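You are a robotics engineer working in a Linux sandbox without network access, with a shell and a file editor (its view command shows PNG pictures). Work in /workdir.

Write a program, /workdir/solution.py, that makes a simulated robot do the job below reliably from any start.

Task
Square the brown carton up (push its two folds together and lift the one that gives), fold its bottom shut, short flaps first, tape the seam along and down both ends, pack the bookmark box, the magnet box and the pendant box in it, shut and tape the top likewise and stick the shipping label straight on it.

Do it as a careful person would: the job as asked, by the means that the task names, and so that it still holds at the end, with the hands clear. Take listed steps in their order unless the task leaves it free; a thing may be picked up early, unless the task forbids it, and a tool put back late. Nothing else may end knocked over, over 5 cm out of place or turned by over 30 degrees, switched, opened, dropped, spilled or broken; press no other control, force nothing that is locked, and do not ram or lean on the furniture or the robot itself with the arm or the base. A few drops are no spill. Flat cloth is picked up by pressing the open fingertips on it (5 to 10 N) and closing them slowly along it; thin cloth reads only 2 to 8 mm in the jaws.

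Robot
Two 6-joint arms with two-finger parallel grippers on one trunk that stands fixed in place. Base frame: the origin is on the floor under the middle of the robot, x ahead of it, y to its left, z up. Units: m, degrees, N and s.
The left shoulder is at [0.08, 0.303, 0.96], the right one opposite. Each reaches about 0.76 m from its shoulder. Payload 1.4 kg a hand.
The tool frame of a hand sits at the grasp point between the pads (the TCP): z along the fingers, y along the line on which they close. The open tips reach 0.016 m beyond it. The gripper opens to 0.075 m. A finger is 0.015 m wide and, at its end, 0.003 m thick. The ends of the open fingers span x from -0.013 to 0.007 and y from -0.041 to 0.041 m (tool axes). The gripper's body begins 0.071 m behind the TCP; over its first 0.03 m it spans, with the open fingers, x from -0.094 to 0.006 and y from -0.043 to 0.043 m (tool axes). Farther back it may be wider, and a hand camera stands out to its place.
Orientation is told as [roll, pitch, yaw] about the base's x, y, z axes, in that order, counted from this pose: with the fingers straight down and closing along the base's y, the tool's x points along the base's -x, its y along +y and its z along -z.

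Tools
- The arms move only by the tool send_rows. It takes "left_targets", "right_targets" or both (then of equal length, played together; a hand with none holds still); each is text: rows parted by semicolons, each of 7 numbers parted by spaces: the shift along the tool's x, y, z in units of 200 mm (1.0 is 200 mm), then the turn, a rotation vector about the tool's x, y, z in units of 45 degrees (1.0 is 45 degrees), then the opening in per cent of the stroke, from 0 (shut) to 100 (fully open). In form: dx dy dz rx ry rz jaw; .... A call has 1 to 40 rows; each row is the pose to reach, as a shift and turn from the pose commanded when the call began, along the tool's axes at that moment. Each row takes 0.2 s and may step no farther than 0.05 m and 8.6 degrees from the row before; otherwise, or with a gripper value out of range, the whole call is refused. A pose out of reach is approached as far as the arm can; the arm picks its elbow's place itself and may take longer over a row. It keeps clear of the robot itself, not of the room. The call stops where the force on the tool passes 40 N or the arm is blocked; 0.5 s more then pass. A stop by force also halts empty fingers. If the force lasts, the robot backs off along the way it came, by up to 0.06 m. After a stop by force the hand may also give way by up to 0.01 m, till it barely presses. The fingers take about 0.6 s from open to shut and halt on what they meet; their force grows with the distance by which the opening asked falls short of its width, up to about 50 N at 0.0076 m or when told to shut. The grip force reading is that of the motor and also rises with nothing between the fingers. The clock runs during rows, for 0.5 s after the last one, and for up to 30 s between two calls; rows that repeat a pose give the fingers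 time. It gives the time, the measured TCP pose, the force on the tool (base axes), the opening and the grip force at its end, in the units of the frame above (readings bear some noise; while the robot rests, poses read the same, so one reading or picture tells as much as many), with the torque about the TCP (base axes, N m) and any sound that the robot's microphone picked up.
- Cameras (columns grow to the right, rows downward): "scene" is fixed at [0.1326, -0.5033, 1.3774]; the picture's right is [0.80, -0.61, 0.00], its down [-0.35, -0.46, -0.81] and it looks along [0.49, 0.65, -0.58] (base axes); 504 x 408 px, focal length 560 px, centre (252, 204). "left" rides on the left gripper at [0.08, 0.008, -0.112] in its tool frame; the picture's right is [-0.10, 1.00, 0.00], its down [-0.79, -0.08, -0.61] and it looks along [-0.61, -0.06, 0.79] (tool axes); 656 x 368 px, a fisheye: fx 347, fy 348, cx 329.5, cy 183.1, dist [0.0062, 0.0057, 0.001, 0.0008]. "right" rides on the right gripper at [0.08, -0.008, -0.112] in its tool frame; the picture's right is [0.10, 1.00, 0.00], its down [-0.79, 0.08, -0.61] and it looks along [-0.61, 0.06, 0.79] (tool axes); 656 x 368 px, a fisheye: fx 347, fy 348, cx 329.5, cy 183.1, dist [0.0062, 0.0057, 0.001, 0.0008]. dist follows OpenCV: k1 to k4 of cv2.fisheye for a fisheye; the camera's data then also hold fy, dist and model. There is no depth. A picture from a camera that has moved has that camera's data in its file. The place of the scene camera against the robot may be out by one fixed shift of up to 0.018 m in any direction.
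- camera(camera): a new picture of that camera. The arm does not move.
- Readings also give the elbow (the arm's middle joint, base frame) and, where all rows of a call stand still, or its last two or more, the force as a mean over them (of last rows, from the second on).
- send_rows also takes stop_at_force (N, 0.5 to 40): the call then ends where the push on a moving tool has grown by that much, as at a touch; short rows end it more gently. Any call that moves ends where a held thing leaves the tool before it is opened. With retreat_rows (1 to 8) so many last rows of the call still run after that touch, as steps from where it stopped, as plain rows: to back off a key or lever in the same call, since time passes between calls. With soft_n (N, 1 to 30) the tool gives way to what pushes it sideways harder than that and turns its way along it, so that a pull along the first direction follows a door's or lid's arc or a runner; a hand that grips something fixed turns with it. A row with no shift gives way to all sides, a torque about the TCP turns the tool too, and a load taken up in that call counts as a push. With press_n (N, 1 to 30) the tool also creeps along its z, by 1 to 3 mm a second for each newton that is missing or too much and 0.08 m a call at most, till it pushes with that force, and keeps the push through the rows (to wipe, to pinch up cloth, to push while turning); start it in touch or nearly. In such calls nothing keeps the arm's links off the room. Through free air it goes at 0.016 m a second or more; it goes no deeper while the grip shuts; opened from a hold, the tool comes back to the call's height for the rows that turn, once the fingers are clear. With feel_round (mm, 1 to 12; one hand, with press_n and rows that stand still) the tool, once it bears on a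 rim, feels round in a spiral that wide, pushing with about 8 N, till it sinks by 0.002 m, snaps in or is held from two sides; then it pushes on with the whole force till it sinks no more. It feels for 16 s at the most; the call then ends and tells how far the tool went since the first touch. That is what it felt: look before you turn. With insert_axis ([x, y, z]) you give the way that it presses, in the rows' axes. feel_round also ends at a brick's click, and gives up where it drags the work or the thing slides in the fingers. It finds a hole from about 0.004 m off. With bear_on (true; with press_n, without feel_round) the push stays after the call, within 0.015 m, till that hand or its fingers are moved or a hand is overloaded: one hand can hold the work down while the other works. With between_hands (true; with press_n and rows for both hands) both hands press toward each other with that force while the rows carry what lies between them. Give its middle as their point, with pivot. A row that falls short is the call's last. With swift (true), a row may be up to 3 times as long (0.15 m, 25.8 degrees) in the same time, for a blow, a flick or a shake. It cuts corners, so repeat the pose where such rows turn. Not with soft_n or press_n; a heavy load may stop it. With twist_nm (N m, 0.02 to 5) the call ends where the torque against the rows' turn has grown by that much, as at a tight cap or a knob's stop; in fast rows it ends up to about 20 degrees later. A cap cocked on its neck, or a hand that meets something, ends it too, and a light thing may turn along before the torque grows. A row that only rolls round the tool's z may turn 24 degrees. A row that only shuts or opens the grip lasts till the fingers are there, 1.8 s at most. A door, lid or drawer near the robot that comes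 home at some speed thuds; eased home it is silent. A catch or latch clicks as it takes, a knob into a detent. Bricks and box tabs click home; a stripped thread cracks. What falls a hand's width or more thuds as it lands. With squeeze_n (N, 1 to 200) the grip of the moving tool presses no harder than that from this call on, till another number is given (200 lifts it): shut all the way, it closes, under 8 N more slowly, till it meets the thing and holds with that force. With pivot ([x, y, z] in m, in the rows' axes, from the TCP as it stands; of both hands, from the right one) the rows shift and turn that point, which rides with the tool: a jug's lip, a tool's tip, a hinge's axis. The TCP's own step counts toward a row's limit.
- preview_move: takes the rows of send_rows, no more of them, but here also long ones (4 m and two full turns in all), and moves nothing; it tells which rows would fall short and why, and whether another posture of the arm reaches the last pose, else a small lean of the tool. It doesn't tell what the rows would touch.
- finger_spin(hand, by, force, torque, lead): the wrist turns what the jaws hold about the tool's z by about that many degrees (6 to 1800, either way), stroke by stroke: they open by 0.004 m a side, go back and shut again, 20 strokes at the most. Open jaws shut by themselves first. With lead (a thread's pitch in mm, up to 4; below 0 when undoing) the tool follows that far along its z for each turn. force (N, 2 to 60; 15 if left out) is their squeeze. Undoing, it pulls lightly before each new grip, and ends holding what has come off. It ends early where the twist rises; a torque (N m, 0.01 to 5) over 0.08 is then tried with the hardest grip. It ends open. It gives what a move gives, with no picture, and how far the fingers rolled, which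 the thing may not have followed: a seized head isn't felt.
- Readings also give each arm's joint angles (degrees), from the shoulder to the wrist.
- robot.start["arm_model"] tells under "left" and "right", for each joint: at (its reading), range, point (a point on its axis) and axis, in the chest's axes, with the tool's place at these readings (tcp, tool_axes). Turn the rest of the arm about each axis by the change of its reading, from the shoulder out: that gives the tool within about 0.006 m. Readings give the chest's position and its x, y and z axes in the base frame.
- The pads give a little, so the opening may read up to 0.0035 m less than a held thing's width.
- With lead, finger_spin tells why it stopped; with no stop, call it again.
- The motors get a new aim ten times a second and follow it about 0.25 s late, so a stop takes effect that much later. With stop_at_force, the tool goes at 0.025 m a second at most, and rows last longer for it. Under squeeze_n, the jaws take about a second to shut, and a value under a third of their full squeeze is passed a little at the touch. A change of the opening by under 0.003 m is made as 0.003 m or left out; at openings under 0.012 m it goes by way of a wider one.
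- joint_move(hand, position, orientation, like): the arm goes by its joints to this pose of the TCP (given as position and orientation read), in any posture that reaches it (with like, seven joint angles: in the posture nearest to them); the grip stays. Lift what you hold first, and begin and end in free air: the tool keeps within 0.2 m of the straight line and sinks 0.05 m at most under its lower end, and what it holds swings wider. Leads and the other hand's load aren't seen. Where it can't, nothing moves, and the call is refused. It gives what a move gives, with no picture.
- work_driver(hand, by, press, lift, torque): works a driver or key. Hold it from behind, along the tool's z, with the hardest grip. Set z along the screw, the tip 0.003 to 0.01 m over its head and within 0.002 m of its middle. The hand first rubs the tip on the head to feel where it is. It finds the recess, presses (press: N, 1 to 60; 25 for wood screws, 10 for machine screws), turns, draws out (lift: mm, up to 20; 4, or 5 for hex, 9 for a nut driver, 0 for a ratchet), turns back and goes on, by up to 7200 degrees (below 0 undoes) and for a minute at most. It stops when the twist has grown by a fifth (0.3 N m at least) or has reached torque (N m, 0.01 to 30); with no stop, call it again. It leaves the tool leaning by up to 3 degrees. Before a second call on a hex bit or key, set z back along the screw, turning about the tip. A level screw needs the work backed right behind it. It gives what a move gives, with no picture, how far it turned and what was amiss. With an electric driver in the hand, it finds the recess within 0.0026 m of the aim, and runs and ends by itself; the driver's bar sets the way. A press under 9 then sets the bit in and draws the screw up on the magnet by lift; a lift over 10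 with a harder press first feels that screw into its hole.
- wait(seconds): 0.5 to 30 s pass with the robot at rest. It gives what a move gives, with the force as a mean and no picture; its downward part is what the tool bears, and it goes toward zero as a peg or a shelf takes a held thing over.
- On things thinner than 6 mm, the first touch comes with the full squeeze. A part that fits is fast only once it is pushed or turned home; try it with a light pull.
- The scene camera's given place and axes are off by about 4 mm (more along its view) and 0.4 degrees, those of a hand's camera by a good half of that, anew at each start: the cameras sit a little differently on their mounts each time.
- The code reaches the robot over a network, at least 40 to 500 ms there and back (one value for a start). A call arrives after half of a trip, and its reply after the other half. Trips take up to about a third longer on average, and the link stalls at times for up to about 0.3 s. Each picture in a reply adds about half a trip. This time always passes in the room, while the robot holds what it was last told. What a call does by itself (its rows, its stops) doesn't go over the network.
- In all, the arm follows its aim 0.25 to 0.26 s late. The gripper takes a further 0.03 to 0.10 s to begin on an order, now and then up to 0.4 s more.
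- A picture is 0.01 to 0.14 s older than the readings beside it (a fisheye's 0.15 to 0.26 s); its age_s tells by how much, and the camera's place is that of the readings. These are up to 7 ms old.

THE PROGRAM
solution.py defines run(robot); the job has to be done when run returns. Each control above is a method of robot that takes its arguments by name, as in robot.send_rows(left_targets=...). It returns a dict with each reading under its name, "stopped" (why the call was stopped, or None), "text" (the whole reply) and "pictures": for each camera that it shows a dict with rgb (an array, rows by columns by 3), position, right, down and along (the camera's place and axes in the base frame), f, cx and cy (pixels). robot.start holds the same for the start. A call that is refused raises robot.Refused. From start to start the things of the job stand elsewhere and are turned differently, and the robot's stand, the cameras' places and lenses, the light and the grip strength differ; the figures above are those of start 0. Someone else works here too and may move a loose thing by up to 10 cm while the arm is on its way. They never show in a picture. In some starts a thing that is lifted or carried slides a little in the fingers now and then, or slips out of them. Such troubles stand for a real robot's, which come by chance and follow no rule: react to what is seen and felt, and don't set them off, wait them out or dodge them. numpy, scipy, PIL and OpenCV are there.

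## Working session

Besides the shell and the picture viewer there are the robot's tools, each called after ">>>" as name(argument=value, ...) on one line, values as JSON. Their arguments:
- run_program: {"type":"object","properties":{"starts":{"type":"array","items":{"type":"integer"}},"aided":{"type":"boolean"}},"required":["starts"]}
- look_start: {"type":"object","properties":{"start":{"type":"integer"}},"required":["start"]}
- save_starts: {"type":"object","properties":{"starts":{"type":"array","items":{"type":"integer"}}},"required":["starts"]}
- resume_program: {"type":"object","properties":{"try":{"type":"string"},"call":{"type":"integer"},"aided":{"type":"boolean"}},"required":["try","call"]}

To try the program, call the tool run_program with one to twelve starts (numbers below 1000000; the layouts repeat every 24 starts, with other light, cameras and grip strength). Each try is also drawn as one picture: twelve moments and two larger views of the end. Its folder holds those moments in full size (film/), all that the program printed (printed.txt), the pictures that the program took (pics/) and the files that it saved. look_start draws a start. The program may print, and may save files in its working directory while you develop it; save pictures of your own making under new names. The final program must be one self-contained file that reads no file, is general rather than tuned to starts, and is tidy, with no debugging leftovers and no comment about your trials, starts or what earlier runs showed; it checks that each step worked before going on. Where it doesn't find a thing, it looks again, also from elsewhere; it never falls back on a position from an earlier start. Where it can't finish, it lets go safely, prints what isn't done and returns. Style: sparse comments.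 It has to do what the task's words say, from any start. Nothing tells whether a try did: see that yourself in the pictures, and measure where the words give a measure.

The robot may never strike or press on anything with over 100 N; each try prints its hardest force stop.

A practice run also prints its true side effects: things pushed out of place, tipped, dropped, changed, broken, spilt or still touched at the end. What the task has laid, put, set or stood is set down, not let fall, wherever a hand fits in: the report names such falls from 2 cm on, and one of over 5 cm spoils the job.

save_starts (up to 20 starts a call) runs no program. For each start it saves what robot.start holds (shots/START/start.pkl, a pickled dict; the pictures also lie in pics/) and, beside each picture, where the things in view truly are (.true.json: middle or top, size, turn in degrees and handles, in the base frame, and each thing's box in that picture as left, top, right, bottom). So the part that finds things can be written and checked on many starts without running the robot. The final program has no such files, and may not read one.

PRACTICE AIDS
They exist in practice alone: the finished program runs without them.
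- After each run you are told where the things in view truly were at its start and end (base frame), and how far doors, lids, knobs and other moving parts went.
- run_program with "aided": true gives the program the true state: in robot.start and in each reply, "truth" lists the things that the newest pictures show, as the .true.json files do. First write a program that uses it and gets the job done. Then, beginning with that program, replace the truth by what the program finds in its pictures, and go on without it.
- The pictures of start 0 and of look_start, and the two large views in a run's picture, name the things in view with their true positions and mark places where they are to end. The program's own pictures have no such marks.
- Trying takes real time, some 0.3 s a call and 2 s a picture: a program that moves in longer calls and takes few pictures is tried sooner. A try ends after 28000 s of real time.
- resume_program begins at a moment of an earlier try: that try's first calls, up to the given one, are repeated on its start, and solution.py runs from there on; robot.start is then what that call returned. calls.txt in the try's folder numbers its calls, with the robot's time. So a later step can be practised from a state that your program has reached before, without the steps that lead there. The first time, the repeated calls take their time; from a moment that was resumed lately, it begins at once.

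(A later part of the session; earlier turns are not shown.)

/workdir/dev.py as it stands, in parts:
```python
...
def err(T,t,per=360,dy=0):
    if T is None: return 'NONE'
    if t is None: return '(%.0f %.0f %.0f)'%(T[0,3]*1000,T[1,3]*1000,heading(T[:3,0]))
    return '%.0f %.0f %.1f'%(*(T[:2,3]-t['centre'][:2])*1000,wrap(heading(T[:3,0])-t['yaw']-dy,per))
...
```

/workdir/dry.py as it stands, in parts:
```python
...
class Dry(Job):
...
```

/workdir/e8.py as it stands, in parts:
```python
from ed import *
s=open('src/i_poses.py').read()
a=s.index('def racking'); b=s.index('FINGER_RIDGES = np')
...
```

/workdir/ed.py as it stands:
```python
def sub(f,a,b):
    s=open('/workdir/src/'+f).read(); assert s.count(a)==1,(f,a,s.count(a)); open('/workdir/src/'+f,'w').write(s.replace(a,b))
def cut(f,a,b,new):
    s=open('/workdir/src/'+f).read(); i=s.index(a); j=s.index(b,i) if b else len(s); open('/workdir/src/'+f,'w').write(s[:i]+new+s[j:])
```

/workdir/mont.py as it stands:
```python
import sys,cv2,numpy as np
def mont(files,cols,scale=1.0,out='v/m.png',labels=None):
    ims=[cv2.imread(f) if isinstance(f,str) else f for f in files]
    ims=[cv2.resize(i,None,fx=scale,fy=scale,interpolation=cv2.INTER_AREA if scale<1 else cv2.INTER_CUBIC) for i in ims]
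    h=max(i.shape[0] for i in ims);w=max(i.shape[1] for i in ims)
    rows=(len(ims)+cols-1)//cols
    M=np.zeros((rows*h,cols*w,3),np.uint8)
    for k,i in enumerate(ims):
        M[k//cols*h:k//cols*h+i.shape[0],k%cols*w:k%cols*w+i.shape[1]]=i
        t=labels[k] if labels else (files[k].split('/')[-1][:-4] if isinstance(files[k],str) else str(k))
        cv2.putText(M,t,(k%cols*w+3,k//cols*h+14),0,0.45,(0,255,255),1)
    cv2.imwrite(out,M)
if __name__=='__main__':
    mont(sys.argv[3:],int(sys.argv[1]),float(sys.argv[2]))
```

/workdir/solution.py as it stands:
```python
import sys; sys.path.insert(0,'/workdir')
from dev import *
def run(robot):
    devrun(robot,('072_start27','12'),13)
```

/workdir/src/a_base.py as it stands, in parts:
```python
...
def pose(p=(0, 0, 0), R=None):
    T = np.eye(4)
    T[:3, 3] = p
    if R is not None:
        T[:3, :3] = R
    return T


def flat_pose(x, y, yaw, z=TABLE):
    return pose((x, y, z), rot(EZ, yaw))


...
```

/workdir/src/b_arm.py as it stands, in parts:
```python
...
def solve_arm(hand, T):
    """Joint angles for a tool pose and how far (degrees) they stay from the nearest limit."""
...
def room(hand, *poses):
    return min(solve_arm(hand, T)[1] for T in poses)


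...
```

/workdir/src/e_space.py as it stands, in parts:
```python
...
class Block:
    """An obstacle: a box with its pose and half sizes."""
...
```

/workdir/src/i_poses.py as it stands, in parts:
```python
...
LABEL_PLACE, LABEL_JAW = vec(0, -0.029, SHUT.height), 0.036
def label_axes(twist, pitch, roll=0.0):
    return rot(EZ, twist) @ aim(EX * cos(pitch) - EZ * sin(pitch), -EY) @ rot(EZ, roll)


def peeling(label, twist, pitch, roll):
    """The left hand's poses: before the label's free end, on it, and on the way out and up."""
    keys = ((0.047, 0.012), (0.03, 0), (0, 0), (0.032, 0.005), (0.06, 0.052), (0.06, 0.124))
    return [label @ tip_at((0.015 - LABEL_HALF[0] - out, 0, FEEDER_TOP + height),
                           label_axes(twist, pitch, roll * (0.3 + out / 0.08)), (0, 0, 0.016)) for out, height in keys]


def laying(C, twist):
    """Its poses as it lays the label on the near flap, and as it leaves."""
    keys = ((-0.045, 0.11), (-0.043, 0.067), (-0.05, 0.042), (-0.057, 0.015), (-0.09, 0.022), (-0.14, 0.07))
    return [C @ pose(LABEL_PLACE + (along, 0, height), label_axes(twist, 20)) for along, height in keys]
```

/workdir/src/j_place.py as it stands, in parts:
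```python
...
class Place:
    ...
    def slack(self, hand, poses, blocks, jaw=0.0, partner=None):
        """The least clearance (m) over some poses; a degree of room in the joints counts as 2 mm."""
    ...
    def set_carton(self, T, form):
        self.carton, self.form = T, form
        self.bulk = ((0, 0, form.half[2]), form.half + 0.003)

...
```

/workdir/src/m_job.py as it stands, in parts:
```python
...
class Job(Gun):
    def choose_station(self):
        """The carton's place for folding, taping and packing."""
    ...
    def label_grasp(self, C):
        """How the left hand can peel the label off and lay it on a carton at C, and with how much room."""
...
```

```bash
cd /workdir && cat dry.py go.sh sl.sh && sed -n 1,200p dev.py
```

```text
# kinematic dry run of the whole job without vision: finds Python errors and planning failures
from dev import *
import dev, io, contextlib
from multiprocessing import Pool
L=pickle.load(open('layouts.pkl','rb'))
class Bot:
    def __init__(s,n):
        s.start=pickle.load(open(f'shots/{n}/start.pkl','rb')); s.n=0; s.t=0; s.width=0; s.hold=set()
        s.T={h:rest_pose(h) for h in HANDS}; s.o=dict.fromkeys(HANDS,0.0); s.start=dict(s.start,**s.reply())
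    def reply(s):
        r={'stopped':None,'text':'','t':s.t,'heard':'rip'}
        for h in HANDS: r.update({h+'_position':s.T[h][:3,3],h+'_orientation':to_rpy(s.T[h][:3,:3]),h+'_opening':s.o[h],h+'_force':[0,0,0]})
        return r
    def wait(s,seconds): s.t+=seconds; s.n+=1; return s.reply()
    def send_rows(s,**k):
        s.n+=1; rows=0
        for h in HANDS:
            if h+'_targets' in k:
                R=k[h+'_targets'].split(';'); rows=len(R); x=np.array(R[-1].split(),float); assert rows<=40
                s.T[h]=s.T[h]@pose(x[:3]*0.2,expm(np.radians(x[3:6]*45))); want=x[6]*0.00075
                if want>0: s.o[h]=want; s.hold.discard(h)
                elif rows==7 and len(set(r.strip() for r in R))==1 and 'squeeze_n' in k: s.o[h]=s.width; s.hold.add(h)
                elif h not in s.hold: s.o[h]=0
        s.t+=rows*0.2+0.9; return s.reply()
class V:
    def __init__(s,T,name): s.T=T; s.name=name
class Dry(Job):
    def __init__(s,n):
        Job.__init__(s,Bot(n)); l=L[n]; s.rig.look=lambda c,d=None:V(s.rig.at.get(c,np.eye(4))@pose(CAMERA),c)
        s.boxes=dict(l['boxes']); s.label=l['label']; s.carton=l['carton']; s.edge=l['edge']
        s.gun=l['gun'] if l['gun'] is not None else flat_pose(s.edge[0,3]+0.24,min(-0.4,apply(s.carton,(0.26,0,0))[1]-0.12),0); s.widen()
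    def survey(s): pass
    def seek(s,finder,name,hand,target,views=(),**w):
        if not views and not s.view_from(hand,target,**w): print('NOVIEW',name,hand)
        if name=='carton': return (V(None,hand),s.carton,0.0)
        if name.endswith(' box'): s.rig.robot.width=BOXES[name[:-4]][1][1]; return s.boxes[name[:-4]]
        s.rig.robot.width={'tape gun':0.0218,'label':0.0003}.get(name,0)
        return {'tape gun':s.gun,'label':s.label,'flat carton':s.carton}.get(name,True)
    def feel_table(s,poses): return both(lambda h:(0,0))
    def recognise(s,*f):
        s.carton=s.station; s.view_carton('right',None); s.view_carton('left',None); s.set_carton(s.station,TALL if TALL in f else LYING if s.form is UPTURNED else OPEN)
    def tape_lies(s,*a): return True
    def lies_inside(s,name): s.view_from("right", apply(s.carton,(0,0,0.05)), (0.3, 0.36), (72, 90), show=apply(s.carton, INSIDE)); return True
    def meet_wall(s,a,h,l,f,t=0): s.roll((a,h,l,f,0 if a>0 else 180,t)); return a,True
    def roll(s,*k): Job.roll(s,*k); s.k=k[-1]; return True
    def roller(s): return vec(s.k[0],0,s.k[1]) if hasattr(s,'k') else np.zeros(3)
dev.white_at=lambda *a:True; dev.report=lambda j:None; dev.find_flat=lambda v:None
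_k=[0]
def _fl(v,T,*r): return None if r else T
dev.fit_label=_fl
def one(n):
    buf=io.StringIO(); t=time.time(); res='ok'
    with contextlib.redirect_stdout(buf):
        j=Dry(n)
        try:
            for name,step in j.steps(): print('STEP',name); j.attempt(step)
            res+=' D %s'%err(j.bending,None)
        except Failed as e: res=f'FAILED in {name}: {e} '+' '.join(f.name for f in traceback.extract_tb(e.__traceback__)[2:])
        except Exception: res=' '.join(f'{f.name}:{f.lineno}' for f in traceback.extract_tb(sys.exc_info()[2])[2:])+' '+repr(sys.exc_info()[1])
    odd=[];step=''
    for l in buf.getvalue().splitlines():
        if l.startswith('STEP'): step=l[5:14]
        elif 'slid' in l: res+=' slid %.0f %.0f'%(lambda g:(g[0]*1000,g[1]))(eval(l.split('slid')[1].split(')')[0]+')'))
        elif 'label (' in l: res+=' '+l.split('label')[1].split('|')[0]
        elif 'OUT OF' in l or 'NOVIEW' in l or 'trouble' in l: odd.append(step+':'+l)
    return f'{n:2d} cpu {time.time()-t:.0f} sim {j.rig.robot.t:.0f} calls {j.rig.robot.n} {res}'+(f'\n     {len(odd)} odd: {odd[0]} .. {odd[-1]}' if odd else '')
if __name__=='__main__':
  with Pool(2) as p:
    for s in p.imap(one,[int(a) for a in sys.argv[1:]] or range(24)): print(s,flush=True)
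#!/bin/bash
# go.sh [rundir tag [upto]]
cd /workdir
if [ -z "$1" ]; then A=""; else R=$(basename $(ls -d runs/$1_* | head -1)); [ -n "$4" ] && R=$1_start$4; A=",('$R','$2'),${3:-99}"; python3 -c "
import sys; sys.path.insert(0,'/workdir')
from dev import *
print('$R call',pickle.load(open('/workdir/runs/$R/state_$2.pkl','rb'))[0])"; fi
cat > solution.py <<E
import sys; sys.path.insert(0,'/workdir')
from dev import *
def run(robot):
    devrun(robot$A)
E
#!/bin/bash
# sl.sh RUN START [from-step] : compact log
cd /workdir; sed -n "/^-- ${3:-0} /,\$p" runs/$1_start$2/log.txt | grep -v "${X:-@@@}\|goal [1-7]\|'heard': 'rip\|'heard': 'snap\|      lW\|\[#.*([0-9]\|cpu \|calib\|/dev.py\|in attempt\|Traceback\|felt\|span" | sed 's/np.float64//g; s/  */ /g; s/ | [bmp] -\?[0-9].*gun/ gun/' | cut -c1-${W:-170} | tail -${T:-200}
# development loader: everything in src/ in one namespace, plus logging against the truth
import glob, pickle, json, os, sys, time, atexit, traceback
os.environ['OMP_NUM_THREADS']=os.environ['OPENBLAS_NUM_THREADS']='1'
for _f in sorted(glob.glob('/workdir/src/*.py')):
    exec(compile(open(_f).read(), _f, 'exec'))
cv2.setNumThreads(1)
np.set_printoptions(precision=3, suppress=True, linewidth=170)
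KNOWN={}
def to_rpy(R): return Rotation.from_matrix(R @ DOWN).as_euler("xyz", degrees=True)
FORMS=[None,TUBE,TALL,UPTURNED,OPEN,SHUT,AJAR[UPTURNED],AJAR[SHUT],LYING]
def truth(reply):
    t = reply.get('truth') or []
    if isinstance(t, dict): t = t['things']
    d = {x['name'].replace('brown carton ', ''): x for x in t}
    KNOWN.update(d); return d
def start_truth(n):
    T = {}
    for s in (n % 24, n % 24 + 24):
        for c in ('scene', 'left', 'right'):
            f = f'/workdir/shots/{s}/pics/000_{c}.true.json'
            if os.path.exists(f):
                for t in json.load(open(f))['things']: T[t['name'].replace('brown carton ', '')] = t
    return T
def angles(d=None):
    d=KNOWN if d is None else d
    return ' '.join(f"{''.join(w[0] if w!='back' else 'k' for w in k.split()[:-1])}{'W' if k.endswith('wall') else ''}={v['now']:.0f}" for k, v in sorted(d.items()) if k=='left wall' or 'flap' in k and abs(v['now'])>2)
def kframe(d=None):
    d=KNOWN if d is None else d
    l,r=vec(*d['left wall']['centre']),vec(*d['right wall']['centre'])
    u=unit(r-l); v=-unit(d['left wall']['axis']); v=unit(v-u*(u@v))
    return pose((l+r)/2,np.c_[u,v,np.cross(u,v)])
def err(T,t,per=360,dy=0):
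    if T is None: return 'NONE'
    if t is None: return '(%.0f %.0f %.0f)'%(T[0,3]*1000,T[1,3]*1000,heading(T[:3,0]))
    return '%.0f %.0f %.1f'%(*(T[:2,3]-t['centre'][:2])*1000,wrap(heading(T[:3,0])-t['yaw']-dy,per))
def keep(v,name):
    pickle.dump(v.__dict__,open(name+'.pkl','wb')); cv2.imwrite(name+'.png',v.rgb[...,::-1])
def load(f):
    v=View.__new__(View); v.__dict__=pickle.load(open(f,'rb')); return v
def ortho(v,T,xr,yr,res=0.0005,grid=0.02):
    xs=np.arange(xr[0],xr[1],res);ys=np.arange(yr[1],yr[0],-res)
    P=np.stack([*np.meshgrid(xs,ys),np.zeros((len(ys),len(xs)))],-1)
    uv=v.project(apply(T,P)).astype(np.float32)
    return cv2.remap(v.rgb[...,::-1],uv[...,0],uv[...,1],cv2.INTER_CUBIC).copy()
class Counted:
    # counts calls, keeps the truth and the replies' texts
    def __init__(self,robot,n0=0):
        self._r=robot; self.n=n0; self.start=robot.start; self.Refused=robot.Refused; self.txt=open('texts.txt','w'); truth(robot.start)
    def __getattr__(self,name):
        def call(**kw):
            self.n+=1
            r=getattr(self._r,name)(**kw); truth(r)
            odd={k:v for k,v in r.items() if not k.startswith(('left_','right_','chest')) and 'joints allow' not in k and k not in('t','stopped','text','pictures','truth','arm_model','stops so far') and v!='rip'}
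            if r.get('stopped'): odd['stopped']=r['stopped']
            if name!='camera': self.txt.write(f'#{self.n} {name} '+r['text']+'\n'); self.txt.flush()
            if odd and name!='camera': print(f'   !#{self.n}',str(odd)[:200])
            return r
        return call
def st(rig, tag='', hands=HANDS):
    s = f"[#{rig.robot.n} {rig.last['t']:.0f}s] {tag}"
    for h in hands:
        s += f" | {h[0]} p={rig.at[h][:3,3]} e={((rig.at[h][:3, 3] - rig.cmd[h][:3, 3]) * 1000).round(0)} F={rig.force(h)} o={rig.opening(h)*1000:.1f}"
    print(s)
def save(job,tag):
    r=job.rig.robot; job.rig.robot=None; job.rig.__dict__.pop('seen',None)
    pickle.dump((r.n,{k:(FORMS.index(v) if k=='form' else v) for k,v in job.__dict__.items() if k!='rig'},job.rig.__dict__,dict(KNOWN)),open(f'state_{tag}.pkl','wb')); job.rig.robot=r
    print(f'== {tag} done at call {r.n}, {job.rig.last["t"]:.0f} s')
def begin(robot,cls,resume=None):
    sys.stdout=open('log.txt','w',buffering=1)
    if not resume: return cls(Counted(robot))
    n,a,b,known=pickle.load(open(f'/workdir/runs/{resume[0]}/state_{resume[1]}.pkl','rb'))
    job=cls.__new__(cls); job.__dict__.update(a); job.rig=Rig.__new__(Rig); job.rig.__dict__.update(b); job.rig.robot=Counted(robot,n); KNOWN.update(known)
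    if isinstance(job.form,int): job.form=FORMS[job.form]
    return job
def report(job):
    s='   '
    K=KNOWN
    if job.carton is not None and job.form is None: s+='flat '+err(job.carton,K.get('brown carton'))
    elif job.carton is not None:
        try:
            T=kframe(); d=apply(inv(job.carton),T[:3,3])*1000
            s+='carton true-in-frame %s yaw %.1f z-axis %s'%(d.round(0),wrap(heading(T[:3,0])-heading(job.carton[:3,0]),180),T[:3,2].round(2))
        except Exception as e: s+=repr(e)
    s+=' '+angles()+' | '+' '.join(k[0]+' '+err(T,K.get(k+' box'),90)+' |' for k,T in job.boxes.items())+' gun '+err(job.gun,K.get('red tape gun'))
    print(s)
def devrun(robot,resume=None,upto=99,before=None):
    job=begin(robot,Job,resume); job.report=None; del job.report
    first=0 if not resume else int(resume[1])+1
    try:
        if before: before(job)
        for i,(name,step) in enumerate(job.steps()):
            if first<=i<=upto:
                t=time.process_time(); print('--',i,name,time.strftime('%H:%M:%S'))
                job.attempt(step); job.rig.look('scene'); report(job); print('   cpu %.0f'%(time.process_time()-t)); save(job,str(i))
    except Exception:
        print('\n'.join(l for l in traceback.format_exc().splitlines() if l.startswith('  File') or not l.startswith(' '))[-700:]); st(job.rig,'END'); job.rig.look('scene'); report(job)
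    return job
def picview(png,cast=None):
    d=json.load(open(png[:-4]+'.json')); d['rgb']=cv2.imread(png)[...,::-1]
    return View(d,cast)
def runviews(run,rig):
    # (name, view) for every picture of a run, posed as the rig would
    import re
    R=sorted(glob.glob('/workdir/runs/'+run+'*'))[-1]; reads=[]
    for blk in re.split(r'(?m)^#',open(R+'/texts.txt').read())[1:]:
        g=lambda k:eval(re.search(k+r': (.*)',blk)[1])
        reads.append({h:(pose(g(h+'_position'),from_rpy(g(h+'_orientation'))),g(h+'_opening')) for h in HANDS})
    for f in sorted(glob.glob(R+'/pics/*.png'),key=lambda f:int(os.path.basename(f).split('_')[0])):
        cam=f[:-4].split('_')[-1]
        if cam=='scene': continue
        d=json.load(open(f[:-4]+'.json')); d['rgb']=cv2.imread(f)[...,::-1]
        r=min(reads,key=lambda r:norm(apply(r[cam][0],(0.08,-0.008*MIRROR[cam],-0.112))-d['position']))
        for h in HANDS: rig.read[h]=r[h][0]; rig.at[h]=rig.corrected(h,r[h][0]); rig.last[h+'_opening']=r[h][1]
        yield os.path.basename(f)[:-4],rig.look(cam,d)
def loadjob(run,tag):
    n,a,b,known=pickle.load(open(sorted(glob.glob('/workdir/runs/'+run+'*'))[-1]+f'/state_{tag}.pkl','rb'))
    job=Job.__new__(Job); job.__dict__.update(a); job.rig=Rig.__new__(Rig); job.rig.__dict__.update(b); KNOWN.update(known)
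    if isinstance(job.form,int): job.form=FORMS[job.form]
    return job
def overlay(v,P,name):
    im=v.rgb[...,::-1].copy(); im[v.hidden>0.5]//=2
    for u in v.project(P): cv2.circle(im,(int(round(u[0]*16)),int(round(u[1]*16))),12,(0,255,0),-1,shift=4)
    cv2.imwrite(name,im)
def surveyed(run,start):
    # calibrate offline on the survey pictures of a run
    class R: pass
    r=R(); r.start=pickle.load(open(f'/workdir/shots/{start%24}/start.pkl','rb')); rig=Rig(r)
    named=list(runviews(f'{run}_start{start}',rig))[:26]; views=[v for _,v in named]
    T,ok=adjust(rig,views[:22],spot_flat(views[:3]))
    for v in views: rig.repose(v)
    return rig,named,T
```

```bash
cd /workdir && cat > t75.py <<'E'
from dry import *
def one(n):
    j=Dry(n)
    try: j.choose_station()
    except Failed: return f'{n} no station'
    j.boxes={}; j.set_carton(j.station,SHUT); s=f'{n:2d} label {err(j.label,None)} st {err(j.station,None)}:'
    for d in (0,0.04,0.08,0.12):
        C=j.station@pose((d,0,0)); g,v=j.label_grasp(C)
        s+=f' {g} {v*1000:.0f};'
        if g[0]==0 and g[1]==30 and v>=0.01: break
    return s
if __name__=='__main__':
  with Pool(2) as p:
    for s in p.imap(one,range(24)): print(s,flush=True)
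E
time python3 t75.py
```

```text
 0 label (638 317 2) st (430 -130 -89): (0, 30, 0) 50;
 1 label (540 128 -20) st (430 -130 -89): (0, 30, 0) 41;
 2 label (649 108 -11) st (430 -130 -89): (0, 30, 0) 48;
 3 label (563 77 35) st (430 -130 -89): (-26, 30, 8) 3; (-26, 30, 8) 3; (-20, 30, 8) -14; (-20, 30, 8) -14;
 4 label (649 190 15) st (430 -130 -89): (0, 30, 0) 14;
 5 label (643 242 3) st (430 -130 -89): (0, 30, 0) 48;
 6 label (728 212 23) st (460 -130 -89): (0, 30, 8) 18;
 7 label (593 274 3) st (430 -130 -89): (0, 30, 0) 35;
 8 label (641 85 27) st (430 -130 -89): (-20, 38, 8) 15; (-20, 38, 8) 15; (-20, 30, 8) 21; (-12, 30, 8) 5;
 9 label (685 110 0) st (480 -130 -85): (0, 30, 0) 31;
10 label (540 227 -23) st (430 -130 -89): (12, 30, 0) 23; (12, 30, 0) 23; (12, 30, 0) 23; (12, 30, 0) 23;
11 label (585 160 0) st (430 -130 -89): (0, 30, 0) 35;
12 label (585 210 0) st (430 -130 -89): (0, 30, 0) 46;
13 label (595 138 -3) st (430 -150 -89): (0, 30, 0) 38;
14 label (558 91 -23) st (420 -130 -89): (0, 30, 0) 52;
15 label (525 185 5) st (420 -150 -89): (0, 30, 0) 24;
16 label (657 132 -13) st (430 -130 -89): (0, 30, 0) 47;
17 label (611 96 -7) st (430 -130 -89): (0, 30, 0) 39;
18 label (591 194 -3) st (430 -130 -89): (0, 30, 0) 49;
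19 label (585 210 0) st (430 -130 -89): (0, 30, 0) 46;
20 label (635 210 0) st (430 -130 -89): (0, 30, 0) 48;
21 label (534 174 12) st (430 -130 -89): (0, 30, 8) 20;
22 no station
23 label (681 124 -23) st (440 -130 -89): (0, 30, 0) 44;
real	0m12.876s
user	0m25.011s
sys	0m0.115s
```

```bash
cd /workdir && cat src/k_boxes.py | sed -n 1,240p
```

```text
# ---------------------------------------------------------------- moving the boxes

GENTLY = {"stop_at_force": 14}
PACKING_LEANS = (-7, 0, -14)
ALL_LEANS = (0, 12, -12, 24, -24, 36, 44, 50)


def box_jaw(name):
    return min(STROKE, BOXES[name][1][1] + 0.024)


def turns(name):
    return range(0, 360, 90 if name == "pendant" else 180)


def grasps(name, leans=ALL_LEANS):
    """Grasps (turn, lean, offset) of a box, the plainest first."""
    offsets = (0.0, -0.03, 0.03) if name == "bookmark" else (0.0,)
    return [(turn + twist, lean, offset) for twist in (0, -7, 7) for offset in offsets for lean in leans for turn in turns(name)]


class Boxes(Place):
    def ease(self, name, T, blocks, hand, grasp):
        H = T @ box_grasp(name, *grasp)
        return self.slack(hand, [H, up(H, 0.05)], blocks, box_jaw(name))

    def graspable(self, name, T, blocks, need=0.011, leans=ALL_LEANS):
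        return any(self.ease(name, T, blocks, h, grasp) > need for grasp in grasps(name, leans) for h in HANDS)

    def packable(self, name, T, blocks, need=0.011):
        """The right hand's grasp with which a box at T can go into the carton, or None."""
        options = [(turn, lean, PACKING_OFFSET) for lean in PACKING_LEANS for turn in turns(name)]
        grasp, value = first_good(options, lambda grasp: self.ease(name, T, blocks, "right", grasp), 0.011)
        return grasp if value > need else None

    def spot_test(self, name, keep_out, suits):
        """Whether a box may be left at a place: free, suitable, and in no other box's way."""
        blocks, balls = self.blocks(name), box_balls(name)
        others = [(rival, T, self.blocks(name, rival)) for rival, T in self.boxes.items() if rival != name]
        others = [entry for entry in others if self.graspable(*entry)]

        def test(S):
            there, here = placed(S, balls), [lying(S, BOXES[name][1])]
            return (self.on_table(S[:3, 3]) > 0.04 and beside(there, blocks) > 0.02 and beside(there, keep_out) > 0.008
                    and suits(S) and all(self.graspable(rival, T, rest + here) for rival, T, rest in others))

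        return test

    def carry(self, name, keep_out, suits):
        """Lift a box to the nearest place that suits; tells whether there is one."""
        T, blocks, test = self.boxes[name], self.blocks(name), self.spot_test(name, keep_out, suits)
        ways = {}
        for need in (0.009, 0.004):
            for hand, grasp in itertools.product(HANDS, grasps(name)):
                if (hand, grasp[1]) not in ways and self.ease(name, T, blocks, hand, grasp) > need:
                    ways[hand, grasp[1]] = grasp
        spots = [flat_pose(x, y, yaw) for x in np.arange(0.26, 0.62, 0.025) for y in np.arange(-0.6, self.wall, 0.025)
                 for yaw in range(0, turns(name)[1], 15)]
        for S in filter(test, sorted(spots, key=lambda S: norm(S[:3, 3] - T[:3, 3]))) if ways else ():
            for ((hand, _), grasp), turn in itertools.product(ways.items(), turns(name)):
                across = self.form is not None and hand == "left" and S[1, 3] < self.station[1, 3]
                if not across and self.ease(name, S, blocks, hand, (turn, *grasp[1:])) > 0.008:
                    self.rest(other(hand))
                    if self.pick(name, hand, grasp):
                        self.set_down(hand, name, S, S @ box_grasp(name, turn, *grasp[1:]))
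                    return True
        return False

    def drag_plan(self, T, top, balls, blocks, test):
        """A hand, its pose on a thing's top, and a place close by that passes the test and that it can drag the thing to."""
        def ease(S, hand, press):
            return self.slack(hand, [S @ press, up(S @ press, 0.04)], blocks)

        ways = [(h, pressing(top, bearing, tilt, side)) for h in HANDS for tilt in (40, 55)
                for bearing in range(0, 360, 20) for side in (1, -1)]
        ways = [way for way in ways if ease(T, *way) > 0.004]
        steps = np.arange(-0.14, 0.141, 0.02)
        moves = sorted(itertools.product(steps, steps, (0, -15, 15, -30, 30)), key=lambda m: math.hypot(m[0], m[1], m[2] * 0.002))
        close = min(0.008, beside(placed(T, balls), blocks) - 0.002)
        for x, y, turn in [m for m in moves if math.hypot(m[0], m[1]) > 0.03] if ways else ():
            S = shifted(turned(T, apply(T, top), EZ, turn), (x, y, 0))
            if all(beside(placed(blend(T, S, s), balls), blocks) > close for s in (0.25, 0.5, 0.75, 1)) and test(S):
                way, value = first_good(ways, lambda way: min(ease(blend(T, S, s), *way) for s in (0, 0.5, 1)), 0.012)
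                if value > 0.004:
                    return (*way, S)
        return None

    def drag(self, T, S, presses, force):
        """Slide a thing from T to S under the fingertips, whose poses on it are given for one hand or both."""
        def way(hand):
            A, M, B = [blend(T, S, s) @ presses[hand] for s in (0, 0.5, 1)]
            pull = (B[:3, 3] - A[:3, 3]) / max(gap(A, B)[0], 0.02) * force / 2
            keys = ((A, 0), (A, pull), (M, pull), (B, pull), (B, 0))
            return [A] + [pushing(hand, H, (along - EZ * force, apply(H, TIP))) for H, along in keys]

        self.rest(*[h for h in HANDS if h not in presses])
        for h, press in presses.items():
            self.travel(h, up(T @ press, 0.04), jaw=0.0)
        self.rig.move(speed=0.04, turn=15, hold=1, **{h: way(h) for h in presses})
        st(self.rig, "drag")  # DEBUG
        self.rig.move(speed=0.06, **{h: [up(S @ press, z) for z in (0, 0.04)] for h, press in presses.items()})

    def nudge_box(self, name, keep_out, suits):
        """Drag a box that no grasp can take; tells whether there is a place for it."""
        T, top = self.boxes[name], EZ * BOXES[name][1][2]
        plan = self.drag_plan(T, top, box_balls(name), self.blocks(name), self.spot_test(name, keep_out, suits))
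        if plan and self.locate(name, plan[0], T @ plan[1]):
            self.drag(self.boxes[name], plan[2], {plan[0]: plan[1]}, 6)
            self.boxes[name] = plan[2]
            self.locate(name, plan[0], plan[2] @ plan[1])
        return plan is not None

    def locate(self, name, hand, H):
        """Look at a box again; tells whether it still lies about where it was."""
        old, size = self.boxes[name], BOXES[name][1]
        new = self.inspect(lambda views: find_box(views, name, old[:3, 3]), name + " box", hand, H,
                           old[:3, 3] + EZ * size[2], box_jaw(name))
        turn = wrap(heading(new[:3, 0]) - heading(old[:3, 0]), turns(name)[1])
        self.boxes[name] = flat_pose(*new[:2, 3], heading(old[:3, 0]) + turn)
        return norm(new[:3, 3] - old[:3, 3]) < 0.015 and abs(turn) < 9

    def pick(self, name, hand, grasp):
        rig = self.rig
        if not self.locate(name, hand, self.boxes[name] @ box_grasp(name, *grasp)):
            return False
        H = self.boxes[name] @ box_grasp(name, *grasp)
        if self.ease(name, self.boxes[name], self.blocks(name), hand, grasp) < 0.002:
            return False
        self.travel(hand, up(H, 0.05), jaw=box_jaw(name))
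        if not rig.move(speed=0.05, hold=1, options=GENTLY, **{hand: H}):
            if abs(rig.grip(hand, 10) - BOXES[name][1][1]) < 0.006:
                self.load[hand] = placed(inv(box_grasp(name, *grasp)), box_balls(name))
                self.carried = (hand, name, self.boxes.pop(name), H)
                rig.move(speed=0.06, hold=1, **{hand: up(H, 0.04)})
                return True
        rig.release(hand, box_jaw(name))
        rig.move(**{hand: up(H, 0.06)})
        return False

    def set_down(self, hand, name, place, H):
        rig = self.rig
        self.travel(hand, up(H, 0.04))
        rig.move(speed=0.05, hold=1, options=GENTLY, **{hand: H})
        rig.release(hand, box_jaw(name))
        self.load[hand], self.carried, self.boxes[name] = None, None, place
        rig.move(**{hand: up(H, 0.06)})

    def clear_table(self, keep_out):
        """Move the boxes that lie in the way, or that the carton would hide, to where they can be fetched later."""
        standing = Block(up(self.station, OPEN.height / 2), OPEN.half + 0.008)

        def improve(name):
            T, now, later = self.boxes[name], self.blocks(name), self.blocks(name, "carton") + [standing]
            if beside(placed(T, box_balls(name)), keep_out) > 0 and self.graspable(name, T, later, 0.008):
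                return False
            return (self.carry(name, keep_out, lambda S: S[1, 3] < self.station[1, 3] and self.packable(name, S, later))
                    or self.carry(name, keep_out + [self.staging()], lambda S: self.graspable(name, S, later))
                    or self.carry(name, keep_out, lambda S: self.graspable(name, S, later))
                    or self.nudge_box(name, keep_out, lambda S: self.graspable(name, S, later))
                    or not self.graspable(name, T, now, 0.004) and self.nudge_box(name, [], lambda S: self.graspable(name, S, now)))

        for _ in range(10):
            if not any(map(improve, list(self.boxes))):
                break

    def staging(self):
        """Where the left hand passes boxes to the right one."""
        return Block(self.station @ pose((-0.2, -0.06, 0)), (0.1, 0.11, 0.05))

    def make_way(self, name):
        """Move a box that lies beside the named one or where that is to be passed on."""
        zones = [self.staging(), lying(self.boxes[name], BOXES[name][1] + 0.08)]
        for rival, T in list(self.boxes.items()):
            if rival != name and beside(placed(T, box_balls(rival)), zones) < 0:
                blocks = self.blocks(rival, name)
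                if any(self.carry(rival, some, lambda S: self.graspable(rival, S, blocks)) for some in (zones, zones[:1])
                       if beside(placed(T, box_balls(rival)), some) < 0):
                    return True
        return False

    def fetch(self, name):
        """Get a box into the right hand, by way of the table if need be; returns the grasp."""
        views = []
        for _ in range(12):
            T, blocks = self.boxes[name], self.blocks(name)
            grasp = self.packable(name, T, blocks, 0.004)

            def handy(S):
                return self.graspable(name, S, blocks, leans=ALL_LEANS[:3])

            if grasp:
                self.rest("left")
                if self.pick(name, "right", grasp):
                    return grasp
            elif not (self.carry(name, [], lambda S: self.packable(name, S, blocks)) or self.make_way(name)
                      or not handy(T) and (self.carry(name, [], handy) or self.nudge_box(name, [], handy))
                      or not self.graspable(name, T, blocks) and self.nudge_box(name, [], lambda S: self.graspable(name, S, blocks))):
                if len(views) > 1:
                    break
                hand = HANDS[int(T[1, 3] < self.station[1, 3])]
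                self.rest(other(hand))
                views += self.view_from(hand, T[:3, 3], avoid=views)
                self.boxes[name] = self.hunt(lambda views: find_box(views, name, T[:3, 3], 0.2), name + " box", T[:3, 3], views)
        raise Failed(f"the {name} box cannot be taken")

    def lies_inside(self, name):
        middle, views = apply(self.carton, (0, 0, 0.05)), []
        for _ in range(2):
            views += self.view_from("right", middle, (0.3, 0.36), (72, 90), avoid=views, show=apply(self.carton, INSIDE))
            if views and box_area(views[-1], name, self.carton) > 0.17:
                return True
        return False

    def pack(self, name):
        rig = self.rig
        for _ in range(3):
            if name not in self.boxes:
                break
            self.rest("left")
            self.measure("right")
            lean = self.fetch(name)[1]
            way = packing_way(self.carton, name, lean)
            self.travel("right", way[0])
            try:
                stop = rig.move(right=way[1:], speed=0.05, turn=20, hold=1, options=GENTLY)
            except Slipped:
                stop = None
            st(rig, "seat", ["right"]); rig.look("right")  # DEBUG
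            out = [T for T in way[::-1] if T[2, 3] > rig.at["right"][2, 3] + 0.005] or way[:1]
            if stop and rig.at["right"][2, 3] > way[-1][2, 3] + 0.012:
                rig.move(right=out, speed=0.06, turn=20)
                self.set_down(*self.carried)
            else:
                rig.release("right", BOXES[name][1][1] + 0.007)
                self.load["right"], self.carried = None, None
                rig.move(right=out, speed=0.06, turn=20)
        if name in self.boxes or not self.lies_inside(name):
            raise Failed(f"the {name} box does not go in")
```

```bash
cd /workdir && cp -r src src_ctx15 && python3 - <<'E'
from ed import *
sub('i_poses.py','''def peeling(label, twist, pitch, roll):''','''def label_side(twist):
    """A hand that is twisted toward its heel grips at the label's corner, where its flank stays clear of the edge."""
    return np.interp(twist, (-20, 0), (0.025, 0))


def peeling(label, twist, pitch, roll):''')
sub('i_poses.py','''(0.015 - LABEL_HALF[0] - out, 0, FEEDER_TOP + height),''','''(0.015 - LABEL_HALF[0] - out, label_side(twist), FEEDER_TOP + height),''')
sub('i_poses.py','''pose(LABEL_PLACE + (along, 0, height), label_axes(twist, 20))''','''pose(LABEL_PLACE + (along, label_side(twist), height), label_axes(twist, 20))''')
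E
python3 t75.py | grep -v "(0, 30, 0) [0-9]*;$"; ./go.sh 072 12 13 27
```

```text
 3 label (563 77 35) st (430 -130 -89): (-20, 30, 8) -13; (-20, 30, 8) -13; (-20, 30, 8) -13; (-20, 30, 0) -41;
 6 label (728 212 23) st (460 -130 -89): (0, 30, 8) 18;
 8 label (641 85 27) st (430 -130 -89): (-20, 38, 8) 18; (-20, 30, 8) 24; (-12, 30, 8) 7; (-12, 30, 8) 7;
10 label (540 227 -23) st (430 -130 -89): (12, 30, 0) 23; (12, 30, 0) 23; (12, 30, 0) 23; (12, 30, 0) 23;
21 label (534 174 12) st (430 -130 -89): (0, 30, 8) 20;
22 no station
072_start27 call 553
```

```bash
cd /workdir && cat > t76.py <<'E'
from dry import *
for n in (3,8):
    j=Dry(n); j.choose_station(); j.boxes={}; j.set_carton(j.station,SHUT)
    for turn in (0,10,18,-10):
        C=j.station@flat_pose(0,0,turn,0)
        blocks = j.blocks("label", "carton") + [Block(up(C, SHUT.half[2]), SHUT.half + 0.003)]
        print(n,turn,' '.join('%d:[%s|%.0f]'%(t,','.join('%.0f'%(1000*j.slack("left", peeling(j.label,t,p,r), blocks, LABEL_JAW)) for p,r in ((30,0),(30,8),(38,8))),room("left", *laying(C,t))*2) for t in (-12,-20,-26,-32,-38)))
j=Dry(3)
for t in (0,-26): print([solve_arm('left',T)[0].round() for T in peeling(j.label,t,30,8)])
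j.choose_station()
print([solve_arm('left',T)[0].round() for T in laying(j.station,-26)])
E
python3 t76.py; sed -n 1,30p src/b_arm.py
```

```text
3 0 -12:[-59,-41,-46|39] -20:[-31,-13,-20|36] -26:[-13,4,-3|-30] -32:[2,5,12|-65] -38:[12,5,21|-97]
3 10 -12:[-59,-41,-46|51] -20:[-31,-13,-20|41] -26:[-13,4,-3|37] -32:[2,5,12|36] -38:[12,6,21|-34]
3 18 -12:[-59,-41,-46|67] -20:[-31,-13,-20|52] -26:[-13,4,-3|45] -32:[2,5,12|39] -38:[13,7,21|36]
3 -10 -12:[-59,-41,-46|22] -20:[-31,-13,-20|-61] -26:[-13,4,-3|-95] -32:[2,5,12|-123] -38:[12,5,21|-147]
8 0 -12:[-10,5,-1|39] -20:[9,5,18|36] -26:[13,6,21|-30] -32:[17,12,25|-65] -38:[25,21,31|-97]
8 10 -12:[-10,5,-1|51] -20:[9,5,18|41] -26:[12,5,21|37] -32:[14,9,22|36] -38:[22,18,28|-34]
8 18 -12:[-10,5,-1|67] -20:[9,5,18|52] -26:[12,5,21|45] -32:[12,6,21|39] -38:[17,14,24|36]
8 -10 -12:[-10,5,-1|22] -20:[9,5,18|-61] -26:[13,7,22|-95] -32:[18,12,26|-123] -38:[25,21,32|-147]
[array([ 50.,  47.,  92.,  32., 150., 162.]), array([ 47.,  48.,  94.,  26., 149., 160.]), array([ 44.,  48.,  95.,  18., 148., 156.]), array([ 48.,  47.,  94.,  27., 149., 160.]), array([ 51.,  42.,  89.,  42., 150., 164.]), array([ 51.,  36.,  82.,  55., 150., 164.])]
[array([ 43.,  31., 130., -28., 133., 115.]), array([ 40.,  35., 129., -33., 131., 114.]), array([ 35.,  36., 128., -35., 127., 114.]), array([ 40.,  33., 130., -31., 131., 114.]), array([ 45.,  23., 129., -18., 134., 116.]), array([ 45.,  12., 123.,  -1., 134., 116.])]
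[array([29., 75., 16., 78., 20., 12.]), array([29., 74., 29., 66., 20., 12.]), array([29., 73., 35., 62., 20., 10.]), array([28., 74., 39., 59., 20.,  9.]), array([25., 72., 42., 67., 20., -1.]), array([ 20.,  68.,  39.,  88.,  21., -15.])]
# ---------------------------------------------------------------- arm kinematics

MIRROR = {"left": -1.0, "right": 1.0}
LOW = vec(-148, -88, 2, -88, 2, -118)
HIGH = vec(173, 118, 175, 88, 178, 118)
SHOULDER_Z = 0.96
UPPER, FORE, WRIST = 0.264, math.hypot(0.245, 0.06), 0.074
FORE_BEND = math.atan2(0.245, 0.06)
WRIST_TO_TCP = vec(0.044, 0, 0.1663)
STIFFNESS = vec(300, 300, 300, 13.6, 13.6, 12)


def solve_arm(hand, T):
    """Joint angles for a tool pose and how far (degrees) they stay from the nearest limit."""
    s = MIRROR[hand]
    R = T[:3, :3]
    w = T[:3, 3] - R @ WRIST_TO_TCP - (0.06, -0.3 * s, SHOULDER_Z)
    a1 = math.atan2(w[1], w[0])
    c, n = math.cos(a1), math.sin(a1)
    M = np.array([[c, n, 0], [-n, c, 0], [0, 0, 1]]) @ R @ DOWN
    pitch = math.atan2(M[0, 2], M[2, 2])
    a5 = math.asin(max(-1.0, min(1.0, M[1, 2])))
    a6 = -math.atan2(M[1, 0], M[1, 1])
    r = math.hypot(w[0], w[1]) - 0.02 + WRIST * math.sin(pitch)
    z = w[2] + WRIST * math.cos(pitch)
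    d = math.hypot(r, z)
    over = max(0.0, d - (UPPER + FORE - 1e-4))
    d = max(d - over, 0.03)
    inner = math.acos((UPPER ** 2 + d * d - FORE ** 2) / (2 * UPPER * d))
    bend = math.acos((d * d - UPPER ** 2 - FORE ** 2) / (2 * UPPER * FORE))
```

>>> resume_program(try="072_start27", call=553, aided=true)

```text
start 27: the program ran to its end; ended at 1362 s after 79 calls; force stops 0; side effects: none; picture: runs/078_start27/film.png
truly, at the start (base frame, m): brown carton middle [0.396, -0.034, 0.742], turned -89.0 degrees; bookmark box middle [0.454, 0.222, 0.751], turned 93.0 degrees; brown carton inside top [0.352, -0.035, 0.818], turned -89.0 degrees; magnet box middle [0.348, 0.168, 0.755], turned 49.0 degrees; pendant box middle [0.577, -0.185, 0.757], turned 68.0 degrees; shipping label middle [0.563, 0.077, 0.815], turned -55.0 degrees; brown carton back bottom flap middle [0.311, -0.186, 0.751], turned to 0.0 degrees (shut 90.0, open 0.0); brown carton right bottom flap middle [0.316, -0.221, 0.744], turned to -0.0 degrees (shut 90.0, open 0.0); brown carton back wall middle [0.4, -0.184, 0.751], turned to 178.0 degrees (shut 90.0, open 0.0); brown carton front bottom flap middle [0.308, -0.036, 0.742], turned to 0.0 degrees (shut 90.0, open 0.0); brown carton left bottom flap middle [0.311, -0.001, 0.748], turned to 0.0 degrees (shut 90.0, open 0.0); brown carton right wall middle [0.401, -0.219, 0.744], turned to 2.0 degrees (shut 90.0, open 0.0); brown carton left wall middle [0.396, 0.001, 0.748], turned to 2.0 degrees (shut 90.0, open 0.0); brown carton back top flap middle [0.489, -0.182, 0.751], turned to 0.0 degrees (shut 90.0, open 0.0); brown carton right top flap middle [0.486, -0.217, 0.744], turned to -0.0 degrees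 (shut 90.0, open 0.0); brown carton left top flap middle [0.48, 0.003, 0.748], turned to 0.0 degrees (shut 90.0, open 0.0)
truly, at the end (base frame, m): brown carton middle [0.502, -0.104, 0.792], turned -73.0 degrees; shipping label middle [0.539, 0.058, 0.813], turned -57.0 degrees; brown carton left top flap middle [0.409, -0.06, 0.839], turned to 90.0 degrees (shut 90.0, open 0.0); brown carton left wall middle [0.396, -0.024, 0.792], turned to 87.6 degrees (shut 90.0, open 0.0); brown carton front top flap middle [0.466, -0.116, 0.843], turned to 90.2 degrees (shut 90.0, open 0.0); brown carton back top flap middle [0.394, -0.145, 0.843], turned to 90.3 degrees (shut 90.0, open 0.0); brown carton left bottom flap middle [0.409, -0.06, 0.745], turned to 89.7 degrees (shut 90.0, open 0.0); brown carton right top flap middle [0.451, -0.201, 0.839], turned to 90.0 degrees (shut 90.0, open 0.0); brown carton back wall middle [0.358, -0.156, 0.792], turned to 92.4 degrees (shut 90.0, open 0.0); label feeder middle [0.584, 0.092, 0.777], turned -55.0 degrees; brown carton right wall middle [0.463, -0.237, 0.792], turned to 87.6 degrees (shut 90.0, open 0.0)
truly, parts that move: brown carton back bottom flap turns from 90 (shut) to 0 (open) degrees: 0 at the start, 0 to 90 on the way, 90 at the end; brown carton right bottom flap turns from 90 (shut) to 0 (open) degrees: -0 at the start, -0 to -0 on the way, -0 at the end; brown carton back wall turns from 90 (shut) to 0 (open) degrees: 178 at the start, 92.4 to 178 on the way, 92.4 at the end; brown carton front bottom flap turns from 90 (shut) to 0 (open) degrees: 0 at the start, 0 to 0 on the way, 0 at the end; brown carton left bottom flap turns from 90 (shut) to 0 (open) degrees: 0 at the start, 0 to 89.7 on the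 way, 89.7 at the end; brown carton right wall turns from 90 (shut) to 0 (open) degrees: 2 at the start, 2 to 87.6 on the way, 87.6 at the end; brown carton left wall turns from 90 (shut) to 0 (open) degrees: 2 at the start, 2 to 87.6 on the way, 87.6 at the end; brown carton back top flap turns from 90 (shut) to 0 (open) degrees: 0 at the start, 0 to 90.3 on the way, 90.3 at the end
```

```bash
cd /workdir && ./sl.sh 078 27 13; ls runs/078_start27/pics | grep png | tr '\n' ' '
```

```text
-- 13 sticking the label on 22:07:25
 fit left [ 4.8 1.6 0.2 0. -4.7] 0.98
 fit right [-8.8 -2.1 -0.5 0. -2.7] 0.84
 pitches [20, 20, 20, 20, 20]
 fit left [ 6. 1.1 -2.1 0. -4. ] 0.87
 fit right [-4.4 1.3 0.2 0. -4.4] 0.78
 fit left [ 1.3 1. 0. 0. -4.8] 0.87
 label (-32, 38, 8) 0.010280961645018209 [-0.003 0.001 -0.001]
[#583 1285s] shut | l p=[0.496 0.065 0.838] e=[ 7. -2. 14.] F=[-4.6 0.2 5.4] o=0.0
 !#586 {'stopped in row 7 (left hand)': 'the held thing left the tool; the commanded pose is now the measured one', 'stopped': 'stopped in row 7 (left hand): the held thi
 label (-38, 30, 0) 0.010517052878979541 [-0.015 -0. -0.001]
[#600 1309s] shut | l p=[0.454 0.048 0.823] e=[-0. 1. 1.] F=[-0.3 -0.5 -0.5] o=0.0
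 label (-38, 30, 0) 0.010704063424908213 [-0.011 0.001 -0.002]
[#613 1331s] shut | l p=[0.455 0.048 0.821] e=[-1. 1. -0.] F=[-0.2 -0.6 0.9] o=0.0
 label (-38, 30, 0) 0.010807523820259235 [-0.013 0.001 -0.001]
[#626 1352s] shut | l p=[0.453 0.048 0.823] e=[-1. 1. 1.] F=[0.8 0.8 0.2] o=0.0
 File "/workdir/src/m_job.py", line 448, in stick_label
 File "/workdir/src/m_job.py", line 419, in lay_label
 File "/workdir/src/m_job.py", line 416, in take_label
dev.Failed: the label cannot be taken
[#631 1360s] END | l p=[0.405 0.011 0.946] e=[ 1. -2. -0.] F=[ 0.1 0.4 -0.5] o=0.0 | r p=[ 0.369 -0.279 1.035] e=[0. 0. 0.] F=[-0.3 0.2 0.1] o=0.0
 carton true-in-frame [-2. 6. 52.] yaw 0.4 z-axis [-0.95 -0.3 0. ] kb=90 kt=90 fb=90 ft=90 lb=90 lt=90 lW=88 rb=90 rt=90 | gun -7 1 1.1
611_scene.png 614_left.png 617_right.png 626_left.png 629_right.png 633_left.png 636_left.png 639_left.png 643_left.png 647_left.png 650_left.png 654_left.png 657_left.png 661_left.png 664_left.png 667_left.png 670_left.png 674_left.png 677_left.png 680_left.png 683_left.png 687_left.png 690_left.png 691_scene.png 
```

```bash
cd /workdir && P=runs/078_start27/pics; python3 mont.py 3 0.75 $P/636_left.png $P/639_left.png $P/643_left.png $P/647_left.png $P/650_left.png $P/654_left.png $P/657_left.png $P/661_left.png $P/691_scene.png; python3 tx.py 2>&1 | head -5; sed -n 1,20p tx.py
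```

```text
Traceback (most recent call last):
  File "/workdir/tx.py", line 2, in <module>
    R=sorted(glob.glob('/workdir/runs/'+sys.argv[1]+'*'))[-1]; a,b=int(sys.argv[2]),int(sys.argv[3])
                                        ~~~~~~~~^^^
IndexError: list index out of range
import sys,re,glob
R=sorted(glob.glob('/workdir/runs/'+sys.argv[1]+'*'))[-1]; a,b=int(sys.argv[2]),int(sys.argv[3])
for blk in re.split(r'(?m)^#',open(R+'/texts.txt').read())[1:]:
    n=int(blk.split()[0])
    if a<=n<=b:
        g=lambda k:(re.search(k+r': (.*)',blk) or [0,''])[1].replace(', ',' ')
        print(n,g('t'),'L',g('left_position'),g('left_force'),g('left_opening'),'R',g('right_position'),g('right_orientation'),g('right_force'),g('right_opening'),g('heard'),(re.search('stopped.{60}',blk) or [''])[0])
```

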